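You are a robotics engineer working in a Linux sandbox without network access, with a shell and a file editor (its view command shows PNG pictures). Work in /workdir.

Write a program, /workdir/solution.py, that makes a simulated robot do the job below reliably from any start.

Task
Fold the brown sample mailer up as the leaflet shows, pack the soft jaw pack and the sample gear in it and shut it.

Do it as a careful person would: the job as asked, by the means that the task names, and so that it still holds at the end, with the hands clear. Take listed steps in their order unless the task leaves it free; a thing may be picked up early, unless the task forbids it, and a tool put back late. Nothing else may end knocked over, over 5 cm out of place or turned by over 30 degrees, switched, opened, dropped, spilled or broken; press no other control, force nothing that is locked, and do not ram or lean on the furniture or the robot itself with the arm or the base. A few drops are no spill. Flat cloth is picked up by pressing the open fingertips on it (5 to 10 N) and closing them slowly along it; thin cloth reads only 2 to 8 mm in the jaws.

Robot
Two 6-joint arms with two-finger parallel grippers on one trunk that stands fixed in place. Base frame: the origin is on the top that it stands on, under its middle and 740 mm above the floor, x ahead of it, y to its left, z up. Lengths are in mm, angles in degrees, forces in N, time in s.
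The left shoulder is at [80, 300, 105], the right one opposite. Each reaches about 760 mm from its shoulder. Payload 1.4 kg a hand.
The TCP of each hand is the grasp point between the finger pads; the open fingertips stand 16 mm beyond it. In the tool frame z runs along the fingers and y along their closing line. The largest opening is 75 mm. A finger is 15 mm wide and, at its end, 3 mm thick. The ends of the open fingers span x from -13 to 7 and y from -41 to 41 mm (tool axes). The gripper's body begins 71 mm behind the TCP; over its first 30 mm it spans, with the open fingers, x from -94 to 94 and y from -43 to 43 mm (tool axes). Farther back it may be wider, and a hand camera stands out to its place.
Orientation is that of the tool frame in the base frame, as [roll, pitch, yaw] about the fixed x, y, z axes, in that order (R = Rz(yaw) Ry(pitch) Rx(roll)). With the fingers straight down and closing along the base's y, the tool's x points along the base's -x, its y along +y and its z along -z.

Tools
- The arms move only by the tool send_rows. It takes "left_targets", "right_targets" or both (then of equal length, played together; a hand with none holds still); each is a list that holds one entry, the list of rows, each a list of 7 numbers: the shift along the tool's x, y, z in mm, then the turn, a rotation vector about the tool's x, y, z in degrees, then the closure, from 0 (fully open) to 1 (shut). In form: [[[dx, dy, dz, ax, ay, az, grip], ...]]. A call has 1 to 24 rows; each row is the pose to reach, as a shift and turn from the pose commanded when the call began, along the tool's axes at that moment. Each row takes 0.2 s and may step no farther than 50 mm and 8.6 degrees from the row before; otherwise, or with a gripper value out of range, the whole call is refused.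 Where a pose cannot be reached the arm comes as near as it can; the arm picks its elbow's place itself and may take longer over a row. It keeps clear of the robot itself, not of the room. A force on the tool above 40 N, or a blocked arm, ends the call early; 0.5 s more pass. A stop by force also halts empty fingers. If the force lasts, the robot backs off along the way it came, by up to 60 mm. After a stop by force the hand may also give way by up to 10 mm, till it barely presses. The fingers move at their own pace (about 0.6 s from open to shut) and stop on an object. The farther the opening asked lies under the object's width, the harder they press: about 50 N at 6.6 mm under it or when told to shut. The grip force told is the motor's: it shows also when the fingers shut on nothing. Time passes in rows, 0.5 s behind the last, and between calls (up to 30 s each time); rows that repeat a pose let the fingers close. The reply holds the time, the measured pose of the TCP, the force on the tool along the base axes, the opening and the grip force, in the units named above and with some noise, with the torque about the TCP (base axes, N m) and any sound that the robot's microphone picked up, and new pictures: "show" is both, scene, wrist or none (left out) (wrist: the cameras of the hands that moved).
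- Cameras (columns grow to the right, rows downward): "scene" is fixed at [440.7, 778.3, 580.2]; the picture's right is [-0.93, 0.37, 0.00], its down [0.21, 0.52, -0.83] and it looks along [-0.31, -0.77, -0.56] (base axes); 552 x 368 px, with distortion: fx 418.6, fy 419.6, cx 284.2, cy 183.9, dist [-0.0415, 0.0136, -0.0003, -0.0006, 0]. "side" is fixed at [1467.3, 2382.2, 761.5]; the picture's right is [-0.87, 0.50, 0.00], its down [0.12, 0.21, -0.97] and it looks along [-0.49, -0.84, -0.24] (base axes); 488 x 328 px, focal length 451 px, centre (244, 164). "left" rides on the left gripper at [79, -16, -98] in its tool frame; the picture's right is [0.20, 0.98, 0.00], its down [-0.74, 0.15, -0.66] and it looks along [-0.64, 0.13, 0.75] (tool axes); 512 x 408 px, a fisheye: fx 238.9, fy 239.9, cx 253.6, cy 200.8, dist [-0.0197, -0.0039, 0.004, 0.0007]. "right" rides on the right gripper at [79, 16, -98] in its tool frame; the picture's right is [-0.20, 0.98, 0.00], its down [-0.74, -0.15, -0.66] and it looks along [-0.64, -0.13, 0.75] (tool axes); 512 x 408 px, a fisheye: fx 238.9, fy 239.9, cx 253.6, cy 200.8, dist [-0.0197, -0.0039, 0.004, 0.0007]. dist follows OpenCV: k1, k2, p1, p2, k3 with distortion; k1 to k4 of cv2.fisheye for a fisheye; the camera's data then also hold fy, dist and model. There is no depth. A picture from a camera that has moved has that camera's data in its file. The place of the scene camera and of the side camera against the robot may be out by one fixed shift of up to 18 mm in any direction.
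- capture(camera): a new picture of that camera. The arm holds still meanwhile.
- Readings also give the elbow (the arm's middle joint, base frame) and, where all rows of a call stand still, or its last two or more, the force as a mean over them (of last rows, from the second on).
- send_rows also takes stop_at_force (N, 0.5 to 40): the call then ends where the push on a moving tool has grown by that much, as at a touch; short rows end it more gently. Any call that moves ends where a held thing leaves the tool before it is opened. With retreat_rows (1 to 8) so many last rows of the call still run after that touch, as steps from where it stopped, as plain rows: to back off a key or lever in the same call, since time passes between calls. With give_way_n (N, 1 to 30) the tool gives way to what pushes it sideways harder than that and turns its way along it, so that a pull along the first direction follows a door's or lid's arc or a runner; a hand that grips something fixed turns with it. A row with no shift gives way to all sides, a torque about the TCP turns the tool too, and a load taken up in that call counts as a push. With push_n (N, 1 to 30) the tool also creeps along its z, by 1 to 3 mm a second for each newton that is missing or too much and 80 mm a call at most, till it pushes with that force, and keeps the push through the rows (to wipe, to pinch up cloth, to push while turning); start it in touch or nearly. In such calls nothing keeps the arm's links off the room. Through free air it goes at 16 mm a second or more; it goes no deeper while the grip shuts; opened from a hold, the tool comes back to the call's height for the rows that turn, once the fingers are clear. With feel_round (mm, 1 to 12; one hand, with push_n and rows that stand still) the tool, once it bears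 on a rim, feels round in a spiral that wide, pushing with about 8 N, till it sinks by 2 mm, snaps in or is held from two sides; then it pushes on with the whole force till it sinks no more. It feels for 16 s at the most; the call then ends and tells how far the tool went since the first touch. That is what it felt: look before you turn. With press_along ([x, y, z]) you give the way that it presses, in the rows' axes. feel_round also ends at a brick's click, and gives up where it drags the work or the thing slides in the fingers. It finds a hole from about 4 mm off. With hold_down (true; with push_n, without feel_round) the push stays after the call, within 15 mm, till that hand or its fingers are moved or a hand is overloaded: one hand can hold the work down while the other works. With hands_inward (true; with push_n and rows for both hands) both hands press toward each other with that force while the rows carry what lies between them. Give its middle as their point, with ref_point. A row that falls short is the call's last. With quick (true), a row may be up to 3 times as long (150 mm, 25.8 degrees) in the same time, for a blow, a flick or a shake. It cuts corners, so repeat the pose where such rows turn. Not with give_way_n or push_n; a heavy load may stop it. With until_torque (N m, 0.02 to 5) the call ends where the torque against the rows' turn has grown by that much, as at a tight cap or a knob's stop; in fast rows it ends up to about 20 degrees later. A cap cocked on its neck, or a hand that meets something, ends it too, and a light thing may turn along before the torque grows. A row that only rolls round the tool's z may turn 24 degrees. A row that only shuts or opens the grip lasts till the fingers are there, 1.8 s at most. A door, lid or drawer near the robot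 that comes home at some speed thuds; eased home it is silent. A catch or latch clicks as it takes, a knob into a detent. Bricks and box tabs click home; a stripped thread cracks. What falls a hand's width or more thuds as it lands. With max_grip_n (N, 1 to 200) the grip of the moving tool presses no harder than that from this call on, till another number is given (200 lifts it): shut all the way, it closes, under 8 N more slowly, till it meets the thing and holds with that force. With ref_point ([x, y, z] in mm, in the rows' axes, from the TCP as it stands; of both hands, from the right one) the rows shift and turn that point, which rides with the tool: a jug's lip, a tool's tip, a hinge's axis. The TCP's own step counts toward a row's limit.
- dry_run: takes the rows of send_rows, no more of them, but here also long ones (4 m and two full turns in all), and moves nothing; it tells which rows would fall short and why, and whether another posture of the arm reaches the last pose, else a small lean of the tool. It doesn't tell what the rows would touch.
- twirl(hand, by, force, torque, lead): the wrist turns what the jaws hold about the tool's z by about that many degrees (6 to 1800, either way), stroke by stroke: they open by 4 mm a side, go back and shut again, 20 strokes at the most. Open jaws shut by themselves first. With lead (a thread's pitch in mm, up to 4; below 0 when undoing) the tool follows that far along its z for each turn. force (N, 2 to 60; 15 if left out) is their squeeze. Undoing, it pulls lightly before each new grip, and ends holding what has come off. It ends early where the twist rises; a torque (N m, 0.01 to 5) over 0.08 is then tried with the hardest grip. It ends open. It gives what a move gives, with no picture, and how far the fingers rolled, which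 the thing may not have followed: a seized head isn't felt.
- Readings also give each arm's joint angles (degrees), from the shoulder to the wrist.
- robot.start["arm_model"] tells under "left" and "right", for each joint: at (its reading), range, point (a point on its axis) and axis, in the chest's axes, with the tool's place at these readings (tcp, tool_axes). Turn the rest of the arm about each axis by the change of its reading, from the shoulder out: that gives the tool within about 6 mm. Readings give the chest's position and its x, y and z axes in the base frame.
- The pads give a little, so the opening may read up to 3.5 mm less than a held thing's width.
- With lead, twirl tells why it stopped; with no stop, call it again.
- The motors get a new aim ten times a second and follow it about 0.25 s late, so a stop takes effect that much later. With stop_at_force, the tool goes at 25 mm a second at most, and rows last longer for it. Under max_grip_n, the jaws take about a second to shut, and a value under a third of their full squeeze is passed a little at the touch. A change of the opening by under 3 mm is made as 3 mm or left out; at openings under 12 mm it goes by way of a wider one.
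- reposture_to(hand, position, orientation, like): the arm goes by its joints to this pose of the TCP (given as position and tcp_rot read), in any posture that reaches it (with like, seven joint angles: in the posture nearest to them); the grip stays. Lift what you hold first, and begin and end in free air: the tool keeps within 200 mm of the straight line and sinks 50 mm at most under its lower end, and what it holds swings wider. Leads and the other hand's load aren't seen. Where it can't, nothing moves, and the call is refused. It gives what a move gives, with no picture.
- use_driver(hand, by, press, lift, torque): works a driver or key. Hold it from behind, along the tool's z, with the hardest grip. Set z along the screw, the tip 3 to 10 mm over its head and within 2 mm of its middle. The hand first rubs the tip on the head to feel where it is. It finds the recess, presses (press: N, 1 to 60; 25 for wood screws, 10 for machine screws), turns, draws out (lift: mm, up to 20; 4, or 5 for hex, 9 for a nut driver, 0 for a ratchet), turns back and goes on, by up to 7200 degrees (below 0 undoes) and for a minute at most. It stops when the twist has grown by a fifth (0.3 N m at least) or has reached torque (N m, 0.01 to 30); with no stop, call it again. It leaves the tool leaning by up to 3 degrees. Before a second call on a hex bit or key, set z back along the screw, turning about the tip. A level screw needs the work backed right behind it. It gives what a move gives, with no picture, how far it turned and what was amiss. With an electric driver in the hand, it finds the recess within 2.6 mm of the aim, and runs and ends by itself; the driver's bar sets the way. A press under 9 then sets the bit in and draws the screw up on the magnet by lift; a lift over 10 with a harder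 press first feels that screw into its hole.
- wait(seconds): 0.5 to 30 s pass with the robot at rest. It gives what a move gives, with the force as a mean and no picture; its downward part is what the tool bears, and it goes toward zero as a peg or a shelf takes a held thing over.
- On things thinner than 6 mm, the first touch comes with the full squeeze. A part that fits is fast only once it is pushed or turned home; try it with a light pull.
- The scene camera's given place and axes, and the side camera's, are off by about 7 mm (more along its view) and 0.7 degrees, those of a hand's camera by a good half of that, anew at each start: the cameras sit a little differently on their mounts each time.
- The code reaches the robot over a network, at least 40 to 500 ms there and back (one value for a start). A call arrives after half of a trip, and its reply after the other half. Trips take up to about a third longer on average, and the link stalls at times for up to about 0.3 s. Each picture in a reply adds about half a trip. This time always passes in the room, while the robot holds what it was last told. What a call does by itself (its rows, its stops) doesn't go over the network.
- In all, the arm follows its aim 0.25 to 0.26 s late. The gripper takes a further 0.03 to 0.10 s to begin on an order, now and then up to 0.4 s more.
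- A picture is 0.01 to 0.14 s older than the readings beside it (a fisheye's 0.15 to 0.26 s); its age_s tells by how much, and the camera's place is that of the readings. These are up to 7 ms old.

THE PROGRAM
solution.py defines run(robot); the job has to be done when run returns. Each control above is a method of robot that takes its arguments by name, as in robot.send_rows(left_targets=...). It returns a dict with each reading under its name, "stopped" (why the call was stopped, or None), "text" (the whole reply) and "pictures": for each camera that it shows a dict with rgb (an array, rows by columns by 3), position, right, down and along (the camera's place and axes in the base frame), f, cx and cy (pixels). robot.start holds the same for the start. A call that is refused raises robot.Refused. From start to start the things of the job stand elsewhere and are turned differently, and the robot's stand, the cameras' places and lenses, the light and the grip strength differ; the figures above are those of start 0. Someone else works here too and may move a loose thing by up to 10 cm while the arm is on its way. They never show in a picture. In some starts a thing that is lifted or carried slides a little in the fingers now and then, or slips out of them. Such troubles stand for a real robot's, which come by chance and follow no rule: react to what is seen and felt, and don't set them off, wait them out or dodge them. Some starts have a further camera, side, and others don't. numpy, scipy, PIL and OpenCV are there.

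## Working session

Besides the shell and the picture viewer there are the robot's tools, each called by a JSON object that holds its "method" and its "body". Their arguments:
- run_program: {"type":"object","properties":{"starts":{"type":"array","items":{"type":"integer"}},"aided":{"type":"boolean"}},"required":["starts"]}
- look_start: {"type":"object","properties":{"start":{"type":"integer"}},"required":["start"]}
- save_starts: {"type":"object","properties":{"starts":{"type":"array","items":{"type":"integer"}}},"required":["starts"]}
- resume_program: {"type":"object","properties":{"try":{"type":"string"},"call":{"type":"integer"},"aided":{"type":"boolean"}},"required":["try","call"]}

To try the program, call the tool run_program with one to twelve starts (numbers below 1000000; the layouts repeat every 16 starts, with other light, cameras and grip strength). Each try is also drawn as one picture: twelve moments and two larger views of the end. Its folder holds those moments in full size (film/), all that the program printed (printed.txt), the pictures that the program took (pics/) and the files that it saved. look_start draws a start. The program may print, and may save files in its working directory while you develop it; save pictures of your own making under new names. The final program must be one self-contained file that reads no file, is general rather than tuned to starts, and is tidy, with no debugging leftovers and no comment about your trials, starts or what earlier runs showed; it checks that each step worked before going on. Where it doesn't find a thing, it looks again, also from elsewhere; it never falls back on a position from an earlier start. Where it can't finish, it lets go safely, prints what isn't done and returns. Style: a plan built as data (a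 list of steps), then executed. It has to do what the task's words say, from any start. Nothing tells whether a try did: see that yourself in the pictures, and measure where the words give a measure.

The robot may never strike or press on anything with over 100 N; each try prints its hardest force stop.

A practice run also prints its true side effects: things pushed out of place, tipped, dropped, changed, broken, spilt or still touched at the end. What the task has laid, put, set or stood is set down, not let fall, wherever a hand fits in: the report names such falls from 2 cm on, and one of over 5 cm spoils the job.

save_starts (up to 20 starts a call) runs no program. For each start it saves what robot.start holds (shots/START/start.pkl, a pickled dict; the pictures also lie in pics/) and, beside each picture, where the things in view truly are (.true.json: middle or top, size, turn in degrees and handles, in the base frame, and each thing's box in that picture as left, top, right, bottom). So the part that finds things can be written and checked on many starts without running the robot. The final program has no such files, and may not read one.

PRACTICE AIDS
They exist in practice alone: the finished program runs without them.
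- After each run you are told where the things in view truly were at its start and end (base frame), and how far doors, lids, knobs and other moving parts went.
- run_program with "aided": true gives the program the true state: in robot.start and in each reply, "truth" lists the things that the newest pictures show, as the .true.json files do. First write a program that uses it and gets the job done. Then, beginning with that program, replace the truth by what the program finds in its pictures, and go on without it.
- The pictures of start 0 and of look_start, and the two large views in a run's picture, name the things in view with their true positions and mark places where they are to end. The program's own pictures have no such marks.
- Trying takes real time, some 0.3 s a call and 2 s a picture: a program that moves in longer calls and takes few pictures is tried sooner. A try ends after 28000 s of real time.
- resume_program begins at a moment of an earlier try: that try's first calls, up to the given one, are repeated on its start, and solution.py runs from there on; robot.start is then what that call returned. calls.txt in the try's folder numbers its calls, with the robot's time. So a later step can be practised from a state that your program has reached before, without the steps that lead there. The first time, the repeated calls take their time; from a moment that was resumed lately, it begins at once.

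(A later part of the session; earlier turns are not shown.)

```bash
cd /workdir; cat src/kin.py src/cam.py src/model.py
```

```text
import numpy as np
from scipy.spatial.transform import Rotation as Rot

SIDES = ("left", "right")
OTHER = {"left": "right", "right": "left"}
SIGN = {"left": 1.0, "right": -1.0}


def rot(axis, deg):
    axis = np.asarray(axis, float)
    return Rot.from_rotvec(axis / np.linalg.norm(axis) * np.radians(deg)).as_matrix()


def pose(R=np.eye(3), p=(0, 0, 0)):
    T = np.eye(4)
    T[:3, :3], T[:3, 3] = R, p
    return T


def rpy(R):
    return Rot.from_matrix(R[:3, :3]).as_euler("xyz", degrees=True)


def from_rpy(p, angles):
    return pose(Rot.from_euler("xyz", angles, degrees=True).as_matrix(), p)


X, Y, Z = np.eye(3)
LO = np.array([-148, -88, 2, -88, 2, -118.0])
HI = np.array([173, 118, 175, 88, 178, 118.0])


def fk(side, q, links=False):
    s = SIGN[side]
    T = pose(rot(Z, -s * q[0]), (60, 300 * s, 105)) @ pose(rot(Y, q[1]), (20, 0, 0))
    P = [T]
    T = T @ pose(rot(Y, q[2]), (0, 0, 264)); P.append(T)
    T = T @ pose(rot(Y, q[3]), (-60, 0, 245)); P.append(T)
    T = T @ pose(rot(X, -s * (q[4] - 90)), (0, 0, 74)); P.append(T)
    T = T @ pose(rot(Z, -s * q[5])); P.append(T)
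    T = T @ pose(p=(44, 0, 166.3))
    return (T, P) if links else T


def ik(side, T):
    s = SIGN[side]
    W = T[:3, 3] - T[:3, :3] @ (44, 0, 166.3) - (60, 300 * s, 105)
    yaw = np.degrees(np.arctan2(W[1], W[0]))
    R = rot(Z, -yaw) @ T[:3, :3]
    pitch = np.degrees(np.arctan2(R[0, 2], R[2, 2])) % 360
    swing = -np.degrees(np.arcsin(R[1, 2]))
    Q = (rot(Y, pitch) @ rot(X, swing)).T @ R
    roll = np.degrees(np.arctan2(Q[1, 0], Q[0, 0]))
    r = np.hypot(W[0], W[1]) - 20 - 74 * np.sin(np.radians(pitch))
    h = W[2] - 74 * np.cos(np.radians(pitch))
    a, b = 264.0, np.hypot(245, 60)
    c = (r * r + h * h - a * a - b * b) / (2 * a * b)
    if abs(c) > 1:
        return None
    bend = np.arccos(c)
    q2 = np.degrees(np.arctan2(r, h) - np.arctan2(b * np.sin(bend), a + b * np.cos(bend)))
    q3 = np.degrees(bend + np.arctan2(60, 245))
    return np.array([-s * yaw, q2, q3, pitch - q2 - q3, 90 - s * swing, -s * roll])


def jacobian(side, q, p=None):
    """Shift (mm) and turn (rad) of the point p (the TCP if None) per radian of each joint."""
    s = SIGN[side]
    T, P = fk(side, q, True)
    p = T[:3, 3] if p is None else p
    axes = [-s * Z, P[0][:3, 1], P[1][:3, 1], P[2][:3, 1], -s * P[3][:3, 0], -s * P[4][:3, 2]]
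    points = [np.array([60, 300 * s, 0])] + [F[:3, 3] for F in P]
    return np.array([np.r_[np.cross(a, p - o), a] for a, o in zip(axes, points)]).T
import cv2


class Cam:
    """A picture with its lens and its place (T: camera frame in the base frame)."""

    def __init__(self, pic):
        self.rgb = np.asarray(pic["rgb"])
        R = np.c_[pic["right"], pic["down"], pic["along"]]
        u, _, vt = np.linalg.svd(R)
        self.T = pose(u @ vt, pic["position"])
        self.f = np.array([pic["f"], pic.get("fy", pic["f"])], float)
        self.c = np.array([pic["cx"], pic["cy"]], float)
        self.k = np.zeros(5)
        k = np.asarray(pic.get("dist", []), float)
        self.k[:len(k)] = k
        self.fisheye = pic.get("model") == "fisheye"
        self.h, self.w = self.rgb.shape[:2]

    def pixel(self, P):
        """Pixels of points given in the camera's frame."""
        k = self.k
        if self.fisheye:
            r = np.maximum(np.hypot(P[..., 0], P[..., 1]), 1e-9)
            t = np.arctan2(r, P[..., 2])
            t2 = np.minimum(t * t, 2.5)
            xy = P[..., :2] * (t * (1 + t2 * (k[0] + t2 * (k[1] + t2 * (k[2] + t2 * k[3])))) / r)[..., None]
        else:
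            z = np.maximum(P[..., 2], 1e-3)
            x, y = P[..., 0] / z, P[..., 1] / z
            r2 = np.minimum(x * x + y * y, 2.0)
            g = 1 + r2 * (k[0] + r2 * (k[1] + r2 * k[4]))
            xy = np.stack([x * g + 2 * k[2] * x * y + k[3] * (r2 + 2 * x * x), y * g + k[2] * (r2 + 2 * y * y) + 2 * k[3] * x * y], -1)
        return xy * self.f + self.c

    def project(self, P, T=None):
        T = self.T if T is None else T
        return self.pixel((np.asarray(P, float) - T[:3, 3]) @ T[:3, :3])

    def ray(self, uv):
        """Unit rays in the camera's frame."""
        want = (np.asarray(uv, float) - self.c) / self.f
        xy = want.copy()
        for _ in range(8):
            if self.fisheye:
                t = np.maximum(np.linalg.norm(xy, axis=-1, keepdims=True), 1e-9)
                P = np.concatenate([xy * np.sin(t) / t, np.cos(t)], -1)
            else:
                P = np.concatenate([xy, np.ones_like(xy[..., :1])], -1)
            xy = xy + want - (self.pixel(P) - self.c) / self.f
        return P / np.linalg.norm(P, axis=-1, keepdims=True)

    def on_level(self, uv, z, T=None):
        T = self.T if T is None else T
        d = self.ray(uv) @ T[:3, :3].T
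        return T[:3, 3] + d * ((z - T[2, 3]) / d[..., 2:])
CARD = 3.0


def build_panels():
    """name: (parent, a point of the crease, the way out from it, outline on the flat blank)."""
    def whole(half):
        return half + [(x, -y) for x, y in reversed(half)]

    panels = {
        "base": (None, (0, 0), (1, 0), [(57, -98.3), (57, 98.3), (-57, 98.3), (-57, -98.3)]),
        "front": ("base", (57, 0), (1, 0), whole([(57, 95), (118, 95)])),
        "back": ("base", (-57, 0), (-1, 0), whole([(-57, 95), (-118.5, 95)])),
        "lid": ("back", (-118.5, 0), (-1, 0), whole([(-118.5, 87), (-228, 87)])),
        "tuck": ("lid", (-228, 0), (-1, 0), whole([(-228, 82.7), (-261.7, 82.5), (-271.5, 79.8), (-280.2, 70.9), (-283, 61)])),
    }
    ear = [(60.4, 95), (60.8, 145.8), (62, 147.7), (99.9, 147.7), (114.1, 122.7), (115.8, 95)]
    wing = [(-120.9, 87), (-123.6, 101), (-133.6, 115.1), (-150.9, 129.4), (-167.1, 139.2), (-203.1, 139.2), (-221.8, 87)]
    for side, s in SIGN.items():
        def put(name, parent, y, outline):
            panels[f"{side} {name}"] = (parent, (0, s * y), (0, s), [(a, s * b) for a, b in outline])

        put("outer", "base", 98.3, [(57.6, 98.3), (58, 159.5), (-58, 159.5), (-57.6, 98.3)])
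        put("top", f"{side} outer", 159.5, [(54, 159.5), (54, 166.3), (-54, 166.3), (-54, 159.5)])
        put("inner", f"{side} top", 166.3, [(54, 166.3), (51.1, 225.7), (-51.1, 225.7), (-54, 166.3)])
        put("front ear", "front", 95, ear)
        put("back ear", "back", 95, [(-a, b) for a, b in ear])
        put("wing", "lid", 87, wing)
    return {k: (p, np.array([*h, CARD / 2]), np.array([*u, 0.0]), np.array(o, float)) for k, (p, h, u, o) in panels.items()}


PANELS = build_panels()
NAMES = list(PANELS)


def folded(angles):
    """For each panel, what takes its points on the flat blank to their place in the mailer's frame."""
    out = {}
    for name, (parent, hinge, way, _) in PANELS.items():
        if parent is None:
            out[name] = np.eye(4)
        elif not angles.get(name):
            out[name] = out[parent]
        else:
            R = rot(np.cross(way, Z), angles[name])
            out[name] = out[parent] @ pose(R, hinge - R @ hinge)
    return out


def depth_inside(outline, xy):
    """How far points lie inside a convex outline (below 0 outside)."""
    d = np.roll(outline, -1, 0) - outline
    n = np.c_[-d[:, 1], d[:, 0]] / np.linalg.norm(d, axis=1)[:, None]
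    n *= np.sign(((outline.mean(0) - outline) * n).sum(1))[:, None]
    return (xy @ n.T - (outline * n).sum(1)).min(-1)


def build_edges(step=3.0):
    """Points on the cut edges of the blank: panel number, place, outward normal."""
    rows = []

    def add(i, a, b, inner):
        length = np.linalg.norm(b - a)
        n = np.array([b[1] - a[1], a[0] - b[0]]) / length
        n *= np.sign((a - inner) @ n)
        for t in np.arange(2.0, length - 1.5, step):
            rows.append((i, *(a + (b - a) * t / length), *n))

    for i, (name, (parent, _, _, outline)) in enumerate(PANELS.items()):
        for a, b in zip(outline, outline[1:]) if parent else ():
            add(i, a, b, outline.mean(0))
    for sx in (1, -1):
        for sy in (1, -1):
            slot = np.array([(18, 89.6), (18, 94.3), (42, 94.3), (42, 89.6), (18, 89.6)]) * (sx, sy)
            for a, b in zip(slot, slot[1:]):
                add(0, a, b, a + b - slot[:4].mean(0))
    rows = np.array(rows)
    index, xy, normal = rows[:, 0].astype(int), rows[:, 1:3], rows[:, 3:]
    joined = np.any([depth_inside(p[3], xy + 0.8 * normal) > 0 for p in PANELS.values()], 0) & (index > 0)
    notch = (xy[:, 0] > 110) & (abs(xy[:, 1]) < 12)
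    tab = (abs(xy[:, 1]) > 225) & (abs(abs(xy[:, 0]) - 30) < 12)
    keep = ~(joined | notch | tab)
    return index[keep], xy[keep], normal[keep]


EDGE_PANEL, EDGE_XY, EDGE_NORMAL = build_edges()
```

```bash
cd /workdir; cat src/rig.py src/touch.py src/dbg.py
```

```text
from collections import namedtuple

STIFFNESS = np.array([80, 80, 80, 10, 10, 10.0])
LONGEST_LEAD = 92
FRICTION = np.array([0.2, 0.4, 0.4, 0.3, 0.3, 0.35])

# In the mailer's frame: the pose of the point between the fingertips, the opening, the force (N) and the torque (N m) to press with.
Aim = namedtuple("Aim", "T width load", defaults=[np.zeros((2, 3))])


class Trouble(Exception):
    pass


def between(A, B, t):
    turn = Rot.from_matrix(A[:3, :3].T @ B[:3, :3]).as_rotvec()
    return pose(A[:3, :3] @ Rot.from_rotvec(turn * t).as_matrix(), A[:3, 3] + (B[:3, 3] - A[:3, 3]) * t)


def apart(A, B):
    d = difference(A, B)
    return np.linalg.norm(d[:3]), np.linalg.norm(d[3:])


def hand(p, yaw, ahead=0.0, aside=0.0):
    """Fingertips at p, the camera looking along yaw; the fingers lean ahead, then to their left."""
    return pose(rot(Z, yaw) @ rot(X, aside) @ rot(Y, 180 - ahead), p)


def pressing(aim, force, at=None):
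    """The aim with a further force, which acts at a point or else between the fingertips."""
    lever = np.zeros(3) if at is None else np.asarray(at) - aim.T[:3, 3]
    return aim._replace(load=aim.load + [force, np.cross(lever, force) / 1000])


def shifted(aim, by):
    return aim._replace(T=pose(p=by) @ aim.T)


class Rig:
    """Moves the fingertips to true places in the mailer's frame, and keeps the belief up to date."""

    def __init__(self, robot):
        self.robot, self.last = robot, dict(robot.start)
        self.belief = Belief({s: inv(self.reading(s)) @ Cam(robot.start["pictures"][s]).T for s in SIDES})
        self.width = {s: self.last[s + "_gripper_width"] for s in SIDES}
        self.sent, self.goal, self.load, self.drag = {}, {}, {}, {}
        for s in SIDES:
            self.reset(s)

    def call(self, name, **args):
        reply = getattr(self.robot, name)(**args)
        self.last.update(reply)
        return reply

    def reading(self, s):
        return from_rpy(self.last[s + "_position"], self.last[s + "_tcp_rot"])

    def joints(self, s):
        return ik(s, self.reading(s))

    def tips(self, s):
        """Where the point between the fingertips is now, in the mailer's frame."""
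        return inv(self.belief.mailer()) @ self.belief.tool(s, self.joints(s)) @ TIP

    def reset(self, s):
        """Makes the pose that the arm is in its commanded pose."""
        self.sent[s], self.goal[s] = self.reading(s), self.joints(s)
        self.load[s], self.drag[s] = np.zeros((2, 3)), np.zeros(6)
        self.call("reposture_to", hand=s, position=self.sent[s][:3, 3].tolist(), orientation=rpy(self.sent[s]).tolist())

    def solve(self, s, T):
        q = self.belief.joints(s, self.belief.mailer() @ T @ inv(TIP))
        if q is None or (q < LO).any() or (q > HI).any():
            raise Trouble(f"the {s} hand cannot reach {T[:3, 3].round()} {q}")
        return q

    def choose(self, ways):
        """The key of the way, given as aims for each hand, that keeps farthest from the joints' limits."""
        def margin(key):
            try:
                q = np.array([self.solve(s, aim.T) for s, aims in ways[key].items() for aim in aims])
            except Trouble:
                return -99
            return np.minimum(q - LO - (0, 50, 20, 0, 15, 0), HI - q - (0, 0, 20, 0, 15, 0)).min()

        return max(ways, key=margin)

    def aim(self, s):
        M = self.belief.mailer()
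        return Aim(inv(M) @ self.belief.tool(s, self.goal[s]) @ TIP, self.width[s], self.load[s] @ M[:3, :3])

    def move(self, paths, mm=25, deg=6, by_joints=False, **options):
        """Plays a list of aims for each hand, in step with each other, at so many mm and degrees a row."""
        rows = {s: [] for s in paths}
        here = {s: self.aim(s) for s in paths}
        for k in range(max(len(p) for p in paths.values())):
            there = {s: p[min(k, len(p) - 1)] for s, p in paths.items()}
            spans = np.array([apart(here[s].T, there[s].T) for s in paths]) / (mm, deg)
            pushes = [np.linalg.norm(here[s].load - there[s].load) / 5 for s in paths]
            count = int(np.ceil(max(spans.max() * (1.3 if by_joints else 1), *pushes, 0.5)))
            for s in paths:
                a, b = here[s], there[s]
                qa, qb = self.solve(s, a.T), self.solve(s, b.T)
                for t in np.arange(1, count + 1) / count:
                    q = qa + (qb - qa) * t if by_joints else self.solve(s, between(a.T, b.T, t))
                    load = (a.load + (b.load - a.load) * t) @ self.belief.mailer()[:3, :3].T
                    rows[s].append((self.command(s, q, load), b.width))
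            here = there
        return self.send(rows, **options)

    def command(self, s, q, load):
        """The pose to command so that the soft joints come to q while the fingertips press with that load."""
        self.drag[s] = np.clip(self.drag[s] + (q - self.goal[s]) / 0.5, -1, 1)
        self.goal[s], self.load[s] = q, load
        J = jacobian(s, q, (fk(s, q) @ TIP)[:3, 3])
        lead = J.T @ np.r_[load[0] / 1000, load[1]] / STIFFNESS
        lead /= max(1, np.linalg.norm(J[:3] @ lead) / LONGEST_LEAD)
        return fk(s, np.clip(q + np.degrees(lead) + FRICTION * self.drag[s], LO + 0.5, HI - 0.5))

    def send(self, rows, **options):
        steps, before = {s: [] for s in rows}, dict(self.sent)
        for k in range(len(next(iter(rows.values())))):
            count = int(np.ceil(max(max(np.divide(apart(before[s], rows[s][k][0]), (140, 25) if options.get("quick") else (48, 8.4))) for s in rows) + 1e-6))
            for s in rows:
                T, width = rows[s][k]
                steps[s] += [(between(before[s], T, t), width) for t in np.arange(1, count + 1) / count]
                before[s] = T
        for k in range(0, len(next(iter(steps.values()))), 24):
            targets = {}
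            for s, part in steps.items():
                part = part[k:k + 24]
                targets[s + "_targets"] = [[[*difference(self.sent[s], T).tolist(), float(np.clip(1 - w / 75, 0, 1))] for T, w in part]]
                self.sent[s], self.width[s] = part[-1]
            reply = self.call("send_rows", **targets, **options)
            if reply["stopped"] or "out of reach" in reply["text"]:
                for s in rows:
                    self.reset(s)
                raise Trouble(reply["stopped"] or [line for line in reply["text"].split("\n") if "out of reach" in line][0])

    def grip(self, s, width, rows=2, **options):
        self.send({s: [(self.sent[s], width)] * rows}, **options)

    def picture(self, s):
        return View(self.call("capture", camera=s)["pictures"][s])

    def look(self, s, fingertips=False):
        view, width = self.picture(s), self.last[s + "_gripper_width"]
        if fingertips:
            pixels = find_fingertips(view, self.belief.mount(s), width)
            if pixels is not None:
                self.belief.see_fingertips(s, view, pixels, width)
        fit = self.belief.fit(s, self.joints(s), view)
        if fit["score"] > 0.4:
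            self.belief.accept(fit)
        return fit
CREASE = 1.05e-3 * np.pi / 180
RISE = np.arange(0, 52, 2.0)
FINGER = np.array([(x, y, -h) for h in RISE for x in np.linspace(-5.5 - np.interp(h, [0, 16, 36, 56], [0, 13, 31, 58]), 5.5, 8)
                   for y in (0, np.interp(h, [0, 16, 36, 56], [2.5, 6, 12, 21]))])


def mirrored(aim, g):
    """The aim for the mailer's left side (g = 1), or its mirror image for the right side (g = -1)."""
    S = np.diag([1, g, 1, 1.0])
    return Aim(S @ aim.T @ S, aim.width, aim.load * [(1, g, 1), (g, 1, g)])


def crease_torque(name, angle, rest=0.0):
    """What it takes (N m) to hold a crease at an angle; it yields, but springs back in part."""
    outline = PANELS[name][3]
    return CREASE * np.linalg.norm(outline[0] - outline[-1]) * min(angle - rest, 0.42 * angle + 7)


def fold_force(frames, p, torques):
    """The least force at p that gives these torques about the creases."""
    levers = []
    for name in torques:
        _, hinge, way, _ = PANELS[name]
        levers.append(np.cross(frames[name][:3, :3] @ np.cross(way, Z), p - moved(frames[name], hinge)) / 1000)
    J = np.array(levers)
    return np.linalg.solve(J.T @ J + 0.006 ** 2 * np.eye(3), J.T @ list(torques.values()))


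def touch(angles, name, point, turn, width=0.0, lead=1, rests=None, gap=0.0):
    """The aim at which a finger bears on the outer face of a flap near a point of it, and holds it at these angles."""
    frames = folded(angles)
    T = hand(moved(frames[name], (*point, 0)), *turn)
    fingers = [FINGER * (1, lead, 1)] + [FINGER * (1, -lead, 1)] * (width == 0)
    P = moved(inv(frames[name]) @ T, np.vstack(fingers))
    P = P[depth_inside(PANELS[name][3], P[:, :2]) > -0.5]
    deepest = P[P[:, 2].argmax()]
    T = pose(p=-frames[name][:3, 2] * (deepest[2] + gap)) @ T @ pose(p=(0, -lead * width / 2, 0))
    if rests is None:
        return Aim(T, width)
    at = moved(frames[name], (*deepest[:2], 0))
    return pressing(Aim(T, width), fold_force(frames, at, {n: crease_torque(n, angles[n], rests[n]) for n in rests}), at)
import pickle, copy, os
np.set_printoptions(precision=1, suppress=True, linewidth=200)
LOG = []
MARKS = {}
TRUE = {}
SWAP = {"left": "right", "right": "left"}


def my_name(n):
    n = n.replace("brown sample mailer", "").strip()
    if not n: return "M"
    w = [SWAP.get(x, x) for x in n.split() if x != "wall"]
    if "wing" in w: w = [x for x in w if x != "lid"]
    if "tuck" in w: w = ["tuck"]
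    return " ".join(w)


def short(n):
    return n if " " not in n else "".join(w[0] for w in n.split())


class Probe(Rig):
    tag = ""

    def call(self, name, **args):
        reply = Rig.call(self, name, **args)
        self.n = getattr(self, "n", 0) + 1
        self.truth(reply)
        LOG.append(dict(n=self.n, tag=self.tag, name=name, d={k: v for k, v in reply.items() if k != "arm_model"}, x=self.belief.x.copy(),
                        P=self.belief.P.copy() if reply.get("pictures") else None, sent=dict(self.sent), goal=dict(self.goal), mounts=self.belief.mounts))
        return reply

    def truth(self, reply):
        t = reply.get("truth") or []
        if isinstance(t, dict): t = t.get("things", t)
        if reply.get("pictures"):
            self.fresh = {my_name(x["name"]): x for x in t}
            TRUE.update(self.fresh)

    def folds(self, least=1.0):
        F = getattr(self, "fresh", {})
        m = F.get("M")
        return (f"M{m['centre']} {m['yaw'] - 90} t{m['tilt']} " if m else "") + " ".join(f"{short(n)}={F[n]['now']:.0f}" for n in FOLDS if n in F and abs(F[n]["now"]) >= least)

    def cheat(self):
        for n in FOLDS:
            if n in self.fresh: self.belief.expect(n, self.fresh[n]["now"], 0.7)

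    def relook(self, s):
        """takes the place from the truth roughly, then looks"""
        self.picture(s); self.cheat(); m = self.fresh["M"]; old = self.belief.x[Belief.PLACE].copy()
        self.belief.x[Belief.PLACE] = (*m["centre"][:2], old[2] + (m["yaw"] - 90 - old[2] + 90) % 180 - 90); self.belief.shake(2, 1)
        f = self.look(s); self.say(f"expected {old} seen {self.belief.x[Belief.PLACE]} score {f['score']:.2f}")

    def say(self, tag, s=None):
        o = f"{self.n} {self.last['time']:.0f}s {tag}: "
        if s:
            T = self.tips(s); A = self.aim(s).T
            o += f"{s[0]} tip{T[:3, 3]} err{T[:3, 3] - A[:3, 3]} w{self.last[s + '_gripper_width']} gf{self.last[s + '_grasp_force']} F{np.array(self.last[s + '_contact_force']) @ self.belief.mailer()[:3, :3]} Q{(100 * np.array(self.last[s + '_torque']) @ self.belief.mailer()[:3, :3]).round().astype(int)} "
        snd = [l for l in self.last["text"].split("\n") if "sound" in l or "click" in l]
        print(o + self.folds(), *snd)

    def save(self):
        pickle.dump(LOG, open("log.pkl", "wb"))
        pickle.dump(MARKS, open("marks.pkl", "wb"))

    def mark(self, name):
        state = {k: v for k, v in self.__dict__.items() if k not in ("robot", "belief", "last")}
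        MARKS[name] = copy.deepcopy((state, self.belief.__dict__, {k: v for k, v in self.last.items() if k != "pictures"}))
        print("mark", name, self.n)

    @classmethod
    def resume(cls, robot, run, name):
        import glob
        state, belief, last = pickle.load(open(glob.glob(f"/workdir/runs/{run}*/marks.pkl")[0], "rb"))[name]
        r = cls.__new__(cls)
        r.__dict__.update(state); r.robot, r.last = robot, last
        r.belief = Belief.__new__(Belief); r.belief.__dict__.update(belief)
        return r

    def begin(self):
        self.truth(self.robot.start)
        m = TRUE["M"]
        self.belief.x[Belief.PLACE] = (*m["centre"][:2], m["yaw"] - 90)

    def calibrate(self):
        for k, (x, y, z, yaw, ahead, aside) in enumerate([(30, 170, 90, 80, 15, 0), (80, 150, 70, 115, 20, 15), (-10, 160, 70, 55, 10, -20), (60, 150, 60, 90, 25, 0)]):
            M = self.belief.mailer()
            self.move({s: [Aim(inv(M) @ hand((255 + x, 0.6 * M[1, 3] + g * y, z), -g * yaw, ahead, g * aside), 75)] for s, g in SIGN.items()}, mm=40, deg=8, by_joints=True)
            for s in SIDES:
                f = self.look(s, k in (0, 3))
                if k == 3: print("cal", s, round(f["score"], 2), f["x"][:6])
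```

```bash
cd /workdir; cat src/ops.py; cat src/e10.py; cat src/e9.py
```

```text
def place_at(x, y, yaw):
    return pose(rot(Z, yaw), (x, y, 0))


def raised(aim, z):
    return shifted(aim, (0, 0, z))


def backed(aim, by):
    """The aim drawn back along the fingers."""
    return Aim(aim.T @ pose(p=(0, 0, -by)), aim.width)


def spoke(deg):
    return np.array([np.cos(np.radians(deg)), 0, np.sin(np.radians(deg))])


def park(rig, *sides):
    rig.move({s: [Aim(inv(rig.belief.mailer()) @ hand((300, 310 * SIGN[s], 120), -30 * SIGN[s], 10), rig.width[s])] for s in sides}, 40, 8, by_joints=True)


def hold(rig, s, aim, force=16):
    rig.move({s: [raised(aim, 25)]}, 35, 8, by_joints=True)
    rig.move({s: [raised(aim, 4), aim, pressing(aim, (0, 0, -force))]}, mm=10)


def let_go(rig, s, z=50):
    aim = Aim(rig.aim(s).T, rig.width[s])
    rig.move({s: [aim, raised(aim, 6), raised(aim, z)]})


def carry(rig, stops):
    """Takes the standing front wall between the fingers and slides the mailer through these places."""
    M, wall = rig.belief.mailer(), rig.belief.angles()["front"]

    def path(g, y):
        aim = mirrored(Aim(hand((57, y, 1.5) + 36 * spoke(wall), 90, 8, wall - 90), 0), g)
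        return [aim] + [Aim(inv(M) @ place_at(*p) @ aim.T, 0) for p in stops]

    s, *grip = rig.choose({(s, g, y): {s: path(g, y)} for s in SIDES for g in (1, -1) for y in (-35, 35)})
    aims = path(*grip)
    print(s, grip)
    park(rig, OTHER[s])
    rig.move({s: [backed(aims[0], 55)._replace(width=30)]}, 35, 8, by_joints=True)
    rig.move({s: [aims[0]._replace(width=30)]}, max_grip_n=15)
    rig.move({s: [aims[0]] * 4})
    rig.say("gripped", s)
    rig.move({s: aims[1:]}, 20, 6)
    rig.move({s: [aims[-1]._replace(width=30)] * 3 + [backed(aims[-1], 55)._replace(width=30)]})
    rig.belief.x[Belief.PLACE] = stops[-1]
    rig.belief.shake(3, 2)
    return s


Pinch = namedtuple("Pinch", "edge length way")


def pinch(P, angle, width, down=0, lift=0, inward=0, low=0, out=0):
    """P.edge lies on a flap's edge, x outward. One fingertip is at that edge, the other in the flap's crease."""
    F = P.edge @ pose(p=(out - P.length, 0, CARD)) @ pose(rot(Y, np.degrees((CARD + low) / P.length) - angle))
    aim = pressing(Aim(F @ hand(X * P.length / 2, 90 * P.way), width), -down * Z, F[:3, 3])
    return pressing(aim, F[:3, 2] * lift - F[:3, 0] * inward, moved(F, X * P.length))


def pinch_up(rig, s, P, angle, spare=0):
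    """Squeezes a flap between its edge and its crease, and holds it tilted up until it keeps a bend."""
    wide, shut = P.length + spare, P.length - 15
    rig.move({s: [raised(pinch(P, 12, wide), 35)]}, 35, 8, by_joints=True)
    rig.look(s)
    rig.move({s: [raised(pinch(P, 0, wide, out=5), 8)]}, mm=15, max_grip_n=11)
    rig.move({s: [pinch(P, 0, wide, low=1.5, out=5), pinch(P, 0, wide, 0, -2, 0, 1.5, 5), pinch(P, 0, wide, 0, -2, 1.2, 1.5, -6)]}, mm=4)
    P = P._replace(edge=P.edge @ pose(p=(inv(P.edge) @ rig.tips(s))[:3, 3] * (1, 1, 0) + X * wide / 2))
    rig.move({s: [pinch(P, 0, wide, 5, -2, 2, 1), pinch(P, 0, wide, 14, -2, 2, 0.5)] + [pinch(P, 0, shut, 14, -2, 2, 0.5)] * 4})
    o = f"pinch {rig.last[s + '_gripper_width']}/{rig.last[s + '_grasp_force']}"
    rig.move({s: [pinch(P, a, shut, 14, a / 20, 2) for a in (angle / 2, angle)]}, 60, 5, max_grip_n=13)
    rig.call("wait", seconds=4)
    held = rig.last[s + "_gripper_width"] > shut + 4
    o += f" {rig.last[s + '_gripper_width']}/{rig.last[s + '_grasp_force']}"
    free = pinch(P, angle, 75)
    rig.move({s: [pinch(P, angle, shut, 8), pressing(free, -3 * Z), free, raised(free, 5), raised(pinch(P, angle - 10, 75), 45)]})
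    rig.picture(s); rig.cheat(); rig.say(o)
    rig.belief.shake(3, 1)
    return held


def lift_front(rig):
    ways = {(s, y, way): Pinch(pose(p=(117.5, y, 0)), 60, way) for s in SIDES for y in (-70, -35, 35, 70) for way in (1, -1)}
    key = rig.choose({key: {key[0]: [pinch(P, angle, 60) for angle in (0, 38)]} for key, P in ways.items()})
    print(key)
    park(rig, OTHER[key[0]])
    any(pinch_up(rig, key[0], ways[key], 38, spare) for spare in (0, 1.5, -1, 0))
    return key[0]


def raise_front(rig, top=136):
    rest = rig.belief.angles()["front"]

    def push(g, angle, bearing=True):
        p = (57, -50, 1.5) + np.interp(angle, [60, 110], [60, 54]) * spoke(angle) + 1.5 * spoke(angle - 90)
        p[2] -= np.interp(angle, [60, 110], [10, -2])
        aim = Aim(hand(p, 90, np.interp(angle, [60, 130], [28, 20])) @ pose(p=(0, 37.5, 0)), 75)
        force = (0.1 + (angle - rest) / 35) * spoke(angle + 90) - np.interp(angle, [20, 55], [4.5, 0]) * spoke(angle)
        return mirrored(pressing(aim, force * bearing, p), g)

    holder = Aim(hand((-45, 62, 3), -90, 30), 75)
    s = rig.choose({s: {s: [push(-SIGN[s], a) for a in (20, 90, top)], OTHER[s]: [mirrored(holder, -SIGN[s])]} for s in SIDES})
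    g = -SIGN[s]
    print(s)
    park(rig, OTHER[s])
    rig.move({s: [shifted(push(g, rest - 3, False), (15, 0, 50))]}, 35, 8, by_joints=True)
    rig.look(s)
    hold(rig, OTHER[s], mirrored(holder, g), 18)
    rig.move({s: [shifted(push(g, rest - 3, False), (12, 0, 0))]}, mm=20)
    rig.move({s: [push(g, a) for a in (rest, *np.arange(rest, top, 10), top)]}, mm=10)
    rig.call("wait", seconds=5)
    rig.picture(s); rig.say("held", s)
    back = [push(g, a, False) for a in np.arange(top, 65, -12)]
    rig.move({s: back + [shifted(back[-1], (12, 0, 0)), shifted(back[-1], (12, 0, 45))]}, mm=20)
    let_go(rig, OTHER[s], 70)
    rig.picture(s); rig.say("free"); rig.cheat()
    rig.belief.shake(3, 2)
    return s


def raise_back(rig, top=137, y=-55):
    def push(angle, bearing=True):
        lean = 90 - np.interp(angle, [47, 70, 90, 138], [14, 26, 38, 52])
        return touch({"back": angle}, "back", (-111, y), (-90, 0, lean), rests={"back": 0} if bearing else None)

    def rod(x, z, slope):
        return Aim(hand((x, y, z), -90, 0, 90 - slope), 0)

    rig.move({"right": [rod(-300, 50, 45)]}, 35, 8, by_joints=True)
    rig.look("right")
    hold(rig, "left", Aim(hand((18, y, 3), -90, 0, -27), 0))
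    rig.move({"right": [rod(-296, 8, 36), rod(-288, 3, 36), rod(-268, 3, 36)]}, 12)
    rig.picture("right"); rig.say("under", "right")
    rig.move({"right": [rod(-258, 35, 25), rod(-238, 70, 16)]}, 12)
    rig.picture("right"); rig.say("up", "right")
    rig.move({"right": [rod(-190, 70, 14), rod(-150, 58, 13), rod(-115, 46, 13)]}, 15)
    rig.picture("right"); rig.say("entered", "right")
    rig.move({"right": [push(a) for a in np.linspace(47, 90, 5)]}, mm=10)
    rig.picture("right"); rig.say("90", "right")
    rig.move({"right": [push(a) for a in np.linspace(90, top, 6)]}, mm=10)
    rig.call("wait", seconds=5)
    rig.picture("right"); rig.say("held", "right")
    back = [push(a, False) for a in np.linspace(top, 72, 6)]
    rig.move({"right": back + [shifted(back[-1], (-60, 0, 20)), rod(-220, 120, 60)]}, mm=20)
    let_go(rig, "left", 70)
    rig.picture("right"); rig.say("free"); rig.cheat()
    rig.belief.shake(3, 2)


def worker(g):
    """With the front wall towards the robot: the hand on the mailer's side g."""
    return "right" if g > 0 else "left"


def side_name(g):
    return "left" if g > 0 else "right"


def ear_push(wall, upright, angle, bearing=True, gap=0.0):
    name = f"left {wall} ear"
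    if wall == "front":
        point, turn = (76, 138), (-90, 28, np.interp(angle, [0, 145], [-5, 10]))
    else:
        point, turn = (-np.interp(angle, [0, 90], [90, 78]), 138), (-90, 25, -38)
    return touch({wall: upright, name: angle}, name, point, turn, rests={name: 0} if bearing else None, gap=gap)
def run(robot):
    r = Probe.resume(robot, "021", "p1")
    try:
        r.move({"left": [raised(r.aim("left"), 25)]})
        if not any(pinch_up(r, "left", Pinch(pose(rot(Z, 180), (-283, 45, 0)), 57.5, -1), 32, spare) for spare in (0, 1.5, -1, 0)): return
        r.relook("left")
        r.mark("pinched")
        r.move({"left": [Aim(hand((18, -55, 100), -90, 0, -10), 0)]}, by_joints=True)
        raise_back(r); r.relook("right")
        r.mark("back")
    finally:
        r.save()
def run(robot):
    r = Probe(robot)
    try:
        r.begin(); r.calibrate()
        r.mark("cal")
        s = lift_front(r)
        s = raise_front(r); r.relook(s)
        r.mark("front")
        s = carry(r, [(285, 35, r.belief.x[38]), (285, 35, 90), (260, 100, 90)]); r.relook(s)
        r.mark("p1")
        pinch_up(r, "left", pose(rot(Z, 180), (-57, -102, 0)), 58.5, 1, 56, spare=5, seconds=4)
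        r.relook("left")
        r.mark("pinched")
        if r.belief.angles()["back"] < 20: return
        raise_back(r); r.relook("left")
        r.mark("back")
    finally:
        r.save()
```

```bash
cd /workdir; cat src/track.py src/belief.py
```

```text
from scipy.ndimage import map_coordinates
from scipy.optimize import least_squares


def moved(T, p):
    return np.asarray(p, float) @ T[:3, :3].T + T[:3, 3]


def nudge(T, x):
    """T shifted by x[:3] (mm) and turned by x[3:] (degrees) in its own axes."""
    return T @ pose(Rot.from_rotvec(np.radians(x[3:6])).as_matrix(), x[:3])


def difference(A, B):
    """The nudge that takes A to B."""
    D = np.linalg.inv(A) @ B
    return np.r_[D[:3, 3], np.degrees(Rot.from_matrix(D[:3, :3]).as_rotvec())]


def sample(image, uv, outside=0.0):
    return map_coordinates(image, [uv[..., 1], uv[..., 0]], order=1, cval=outside)


class View(Cam):
    """A picture made ready for finding the card's edges in it."""

    def __init__(self, pic):
        super().__init__(pic)
        rgb = cv2.GaussianBlur(self.rgb.astype(np.float32), (0, 0), 0.6)
        value = rgb.max(2)
        rgb *= 210 / np.percentile(value, 90)
        self.brown = rgb[..., 0] - 0.5 * rgb[..., 1]
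        dark = (rgb.max(2) < 88).astype(np.uint8)
        dark = cv2.morphologyEx(dark, cv2.MORPH_OPEN, np.ones((5, 5), np.uint8))
        self.blind = cv2.dilate(dark, np.ones((7, 7), np.uint8)).astype(np.float32)


def edge_points(frames, eye, pick=slice(None), faces=None):
    """The cut edges of the folded card on the faces that the eye sees: places, outward normals, faces."""
    F = np.array([frames[n] for n in NAMES])[EDGE_PANEL[pick]]
    if faces is None:
        faces = np.where(((eye - F[:, :3, 3]) * F[:, :3, 2]).sum(1) > CARD / 2, CARD, 0.0)
    P = np.einsum("nij,nj->ni", F[:, :3, :3], np.c_[EDGE_XY[pick], faces]) + F[:, :3, 3]
    return P, np.einsum("nij,nj->ni", F[:, :3, :2], EDGE_NORMAL[pick]), faces


def hits(frames, eye, P):
    """Where the rays from the eye through P meet each panel, as a share of the way to P, and how deep in it."""
    share, depth = [], []
    for name in NAMES:
        back = np.linalg.inv(frames[name])
        e, p = moved(back, eye), moved(back, P)
        t = (e[2] - CARD / 2) / np.where(abs(e[2] - p[:, 2]) < 1e-6, 1e-6, e[2] - p[:, 2])
        share.append(t)
        depth.append(np.where(t > 0, depth_inside(PANELS[name][3], e[:2] + t[:, None] * (p[:, :2] - e[:2])), -99))
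    return np.array(share), np.array(depth)


def match_edges(view, T, angles, reach):
    """Seeks each visible edge across its course; T is the camera in the mailer's frame."""
    frames, eye = folded(angles), T[:3, 3]
    P, N, faces = edge_points(frames, eye)
    normals = np.array([frames[n][:3, 2] for n in NAMES])[EDGE_PANEL]
    uv = view.project(P, T)
    along = view.project(P + np.cross(N, normals), T) - uv
    n = np.c_[along[:, 1], -along[:, 0]] / np.maximum(np.linalg.norm(along, axis=1), 1e-6)[:, None]
    out = ((view.project(P + N, T) - uv) * n).sum(1)
    n *= np.sign(out)[:, None]
    share, depth = hits(frames, eye, P)
    other = np.arange(len(NAMES))[:, None] != EDGE_PANEL
    far = np.linalg.norm(P - eye, axis=1)
    hidden = (other & (depth > -1) & ((1 - share) * far > 5)).any(0)
    backed = (other & (depth > 1) & (share > 0.99)).any(0)
    seen = ~hidden & (abs(out) > 0.12) & (sample(view.blind, uv, 1.0) < 0.01)
    steps = np.arange(-reach - 2, reach + 2.01, 0.5)
    line = uv[:, None] + n[:, None] * steps[:, None]
    profile = sample(view.brown, line)
    slope = profile[:, :-4] - profile[:, 4:]
    slope = np.where(backed[:, None], 2.5 * abs(slope), slope)
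    slope[sample(view.blind, line, 1.0)[:, 2:-2] > 0.01] = 0
    j = (np.minimum(slope, 30 + 0.3 * slope) * (1 - 0.3 * (steps[2:-2] / reach) ** 2))[:, 1:-1].argmax(1) + 1
    a, b, c = (slope[np.arange(len(j)), j + k] for k in (-1, 0, 1))
    offset = steps[2:-2][j] + 0.5 * np.clip(0.5 * (a - c) / np.minimum(a - 2 * b + c, -1e-6), -1, 1)
    found = seen & (b > 18) & (a > 0) & (c > 0)
    return dict(seen=seen, found=found, at=uv + n * offset[:, None], normal=n, offset=offset, faces=faces, backed=backed)


def fit_card(view, state, cov, reaches):
    """Fits what state(x) gives, the camera in the mailer's frame and the folds, to the picture's edges."""
    x, prior = np.zeros(len(cov)), np.linalg.inv(cov)
    for reach in reaches:
        m = match_edges(view, *state(x), reach)
        ok = m["found"]

        def miss(x):
            T, angles = state(x)
            P = edge_points(folded(angles), None, ok, m["faces"][ok])[0]
            return ((view.project(P, T) - m["at"][ok]) * m["normal"][ok]).sum(1)

        soft, r = reach / 5, miss(x)
        J = np.array([(miss(x + 0.01 * e) - r) / 0.01 for e in np.eye(len(x))]).T
        for _ in range(5):
            w = 1 / (1 + (r / soft) ** 2) / (3 * soft) ** 2
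            H = J.T @ (J * w[:, None]) + prior
            x = x - np.linalg.solve(H, J.T @ (w * r) + prior @ x)
            r = miss(x)
    m = match_edges(view, *state(x), 2.5)
    good = m["found"] & (abs(m["offset"]) < 1.2)
    return dict(x=x, cov=np.linalg.inv(H), good=good, seen=m["seen"], score=good.sum() / max(m["seen"].sum(), 1), match=m)


def find_fingertips(view, mount, width):
    """Pixels of the two open fingertips; mount is the camera in the tool's frame."""
    grey = view.rgb.astype(np.float32).max(2)
    found = []
    for s in (1, -1):
        tip, root = view.project([(6, s * (width / 2 + 1.2), 15.5), (6, s * (width / 2 + 3), 0)], mount)
        way = (tip - root) / np.linalg.norm(tip - root)
        grid = np.stack(np.meshgrid(np.arange(-32, 32, 0.25), np.arange(-45, 28, 0.25)), -1)
        uv = tip + grid[..., :1] * (way[1], -way[0]) + grid[..., 1:] * way
        patch = sample(grey, uv)
        level = (np.percentile(patch[:40], 12) + np.median(patch[-120:])) / 2
        count, labels, stats, _ = cv2.connectedComponentsWithStats((patch < level).astype(np.uint8))
        if count < 2:
            return None
        finger = labels == 1 + stats[1:, cv2.CC_STAT_AREA].argmax()
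        last = np.nonzero(finger.any(1))[0].max()
        if not finger[0].any() or not 40 < last < len(patch) - 8:
            return None
        middle = int(round(np.nonzero(finger[last - 10:last + 1])[1].mean()))
        found.append(uv[last, middle])
    return np.array(found)
FOLDS = NAMES[1:]
TIP = pose(p=(1.5, 0, 16))
inv = np.linalg.inv


def slopes(f, x, h=0.01):
    y = f(x)
    return np.array([(f(x + h * e) - y) / h for e in np.eye(len(x))]).T


class Belief:
    """A Kalman filter over each arm's hidden errors, the mailer's place and the angles of its folds."""

    JOINTS = {"left": slice(0, 6), "right": slice(18, 24)}
    STAND = {"left": slice(6, 12), "right": slice(24, 30)}
    MOUNT = {"left": slice(12, 18), "right": slice(30, 36)}
    PLACE, ANGLES = slice(36, 39), slice(39, None)

    def __init__(self, mounts):
        arm = [1, 0.5, 0.7, 2.5, 1.5, 1.7, 3, 3, 2, 0.2, 0.4, 0.5, 4, 4, 6, 0.4, 0.4, 0.4]
        self.P = np.diag(np.r_[arm, arm, 10, 10, 3, np.full(len(FOLDS), 0.2)] ** 2)
        self.x = np.zeros(len(self.P))
        for s in SIDES:
            self.x[self.STAND[s]] = (0, 0, -1.5, 0, -0.7, 0)
        self.mounts = mounts

    def mailer(self, x=None):
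        place = (self.x if x is None else x)[self.PLACE]
        return pose(rot(Z, place[2]), (place[0], place[1], 0))

    def angles(self):
        return dict(zip(FOLDS, self.x[self.ANGLES]))

    def tool(self, s, q, x=None):
        """Where the tool truly is when the joints read q."""
        x = self.x if x is None else x
        return nudge(np.eye(4), x[self.STAND[s]]) @ fk(s, q + x[self.JOINTS[s]])

    def joints(self, s, T):
        """What the joints read when the tool truly is at T."""
        q = ik(s, inv(nudge(np.eye(4), self.x[self.STAND[s]])) @ T)
        return None if q is None else q - self.x[self.JOINTS[s]]

    def mount(self, s, x=None):
        return nudge(self.mounts[s], (self.x if x is None else x)[self.MOUNT[s]])

    def eye(self, s, q, x=None):
        """The hand's camera in the mailer's frame."""
        return inv(self.mailer(x)) @ self.tool(s, q, x) @ self.mount(s, x)

    def measure(self, f, value, doubt):
        H = slopes(f, self.x)
        K = self.P @ H.T @ inv(H @ self.P @ H.T + np.diag(np.full(len(H), doubt) ** 2))
        self.x = self.x + K @ (value - f(self.x))
        self.P = self.P - K @ H @ self.P

    def see_fingertips(self, s, view, pixels, width):
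        tips = [(6, k * (width / 2 + 1.2), 15.5) for k in (1, -1)]
        self.measure(lambda x: view.project(tips, self.mount(s, x)).ravel(), pixels.ravel(), 0.4)

    def shake(self, mm, deg):
        """The mailer may have slid."""
        self.P[self.PLACE, self.PLACE] += np.diag([mm, mm, deg]) ** 2

    def expect(self, name, angle, doubt):
        i = self.ANGLES.start + FOLDS.index(name)
        self.x[i], self.P[i], self.P[:, i] = angle, 0, 0
        self.P[i, i] = doubt ** 2

    def fit(self, s, q, view):
        """Fits a picture of the mailer; accept() takes the result in."""
        T, angles = self.eye(s, q), self.x[self.ANGLES]
        H = slopes(lambda x: np.r_[difference(T, self.eye(s, q, x)), x[self.ANGLES]], self.x)
        S = H @ self.P @ H.T + np.diag(np.r_[[0.6] * 3, [0.25] * 3, [0.3] * len(FOLDS)] ** 2)
        spread = 1.5 * np.sqrt(np.trace(S[:3, :3])) + 4 * np.sqrt(np.trace(S[3:6, 3:6]))
        reaches = [r for r in (20, 12) if r < 2.5 * spread] + [7, 4, 2.5]

        def state(d):
            return nudge(T, d), dict(zip(FOLDS, angles + d[6:]))

        fit = fit_card(view, state, S, reaches)
        K = self.P @ H.T @ inv(S)
        return dict(fit, state=state(fit["x"]), mean=self.x + K @ fit["x"], spread=self.P - K @ (S - fit["cov"]) @ K.T)

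    def accept(self, fit):
        self.x, self.P = fit["mean"], fit["spread"]
```

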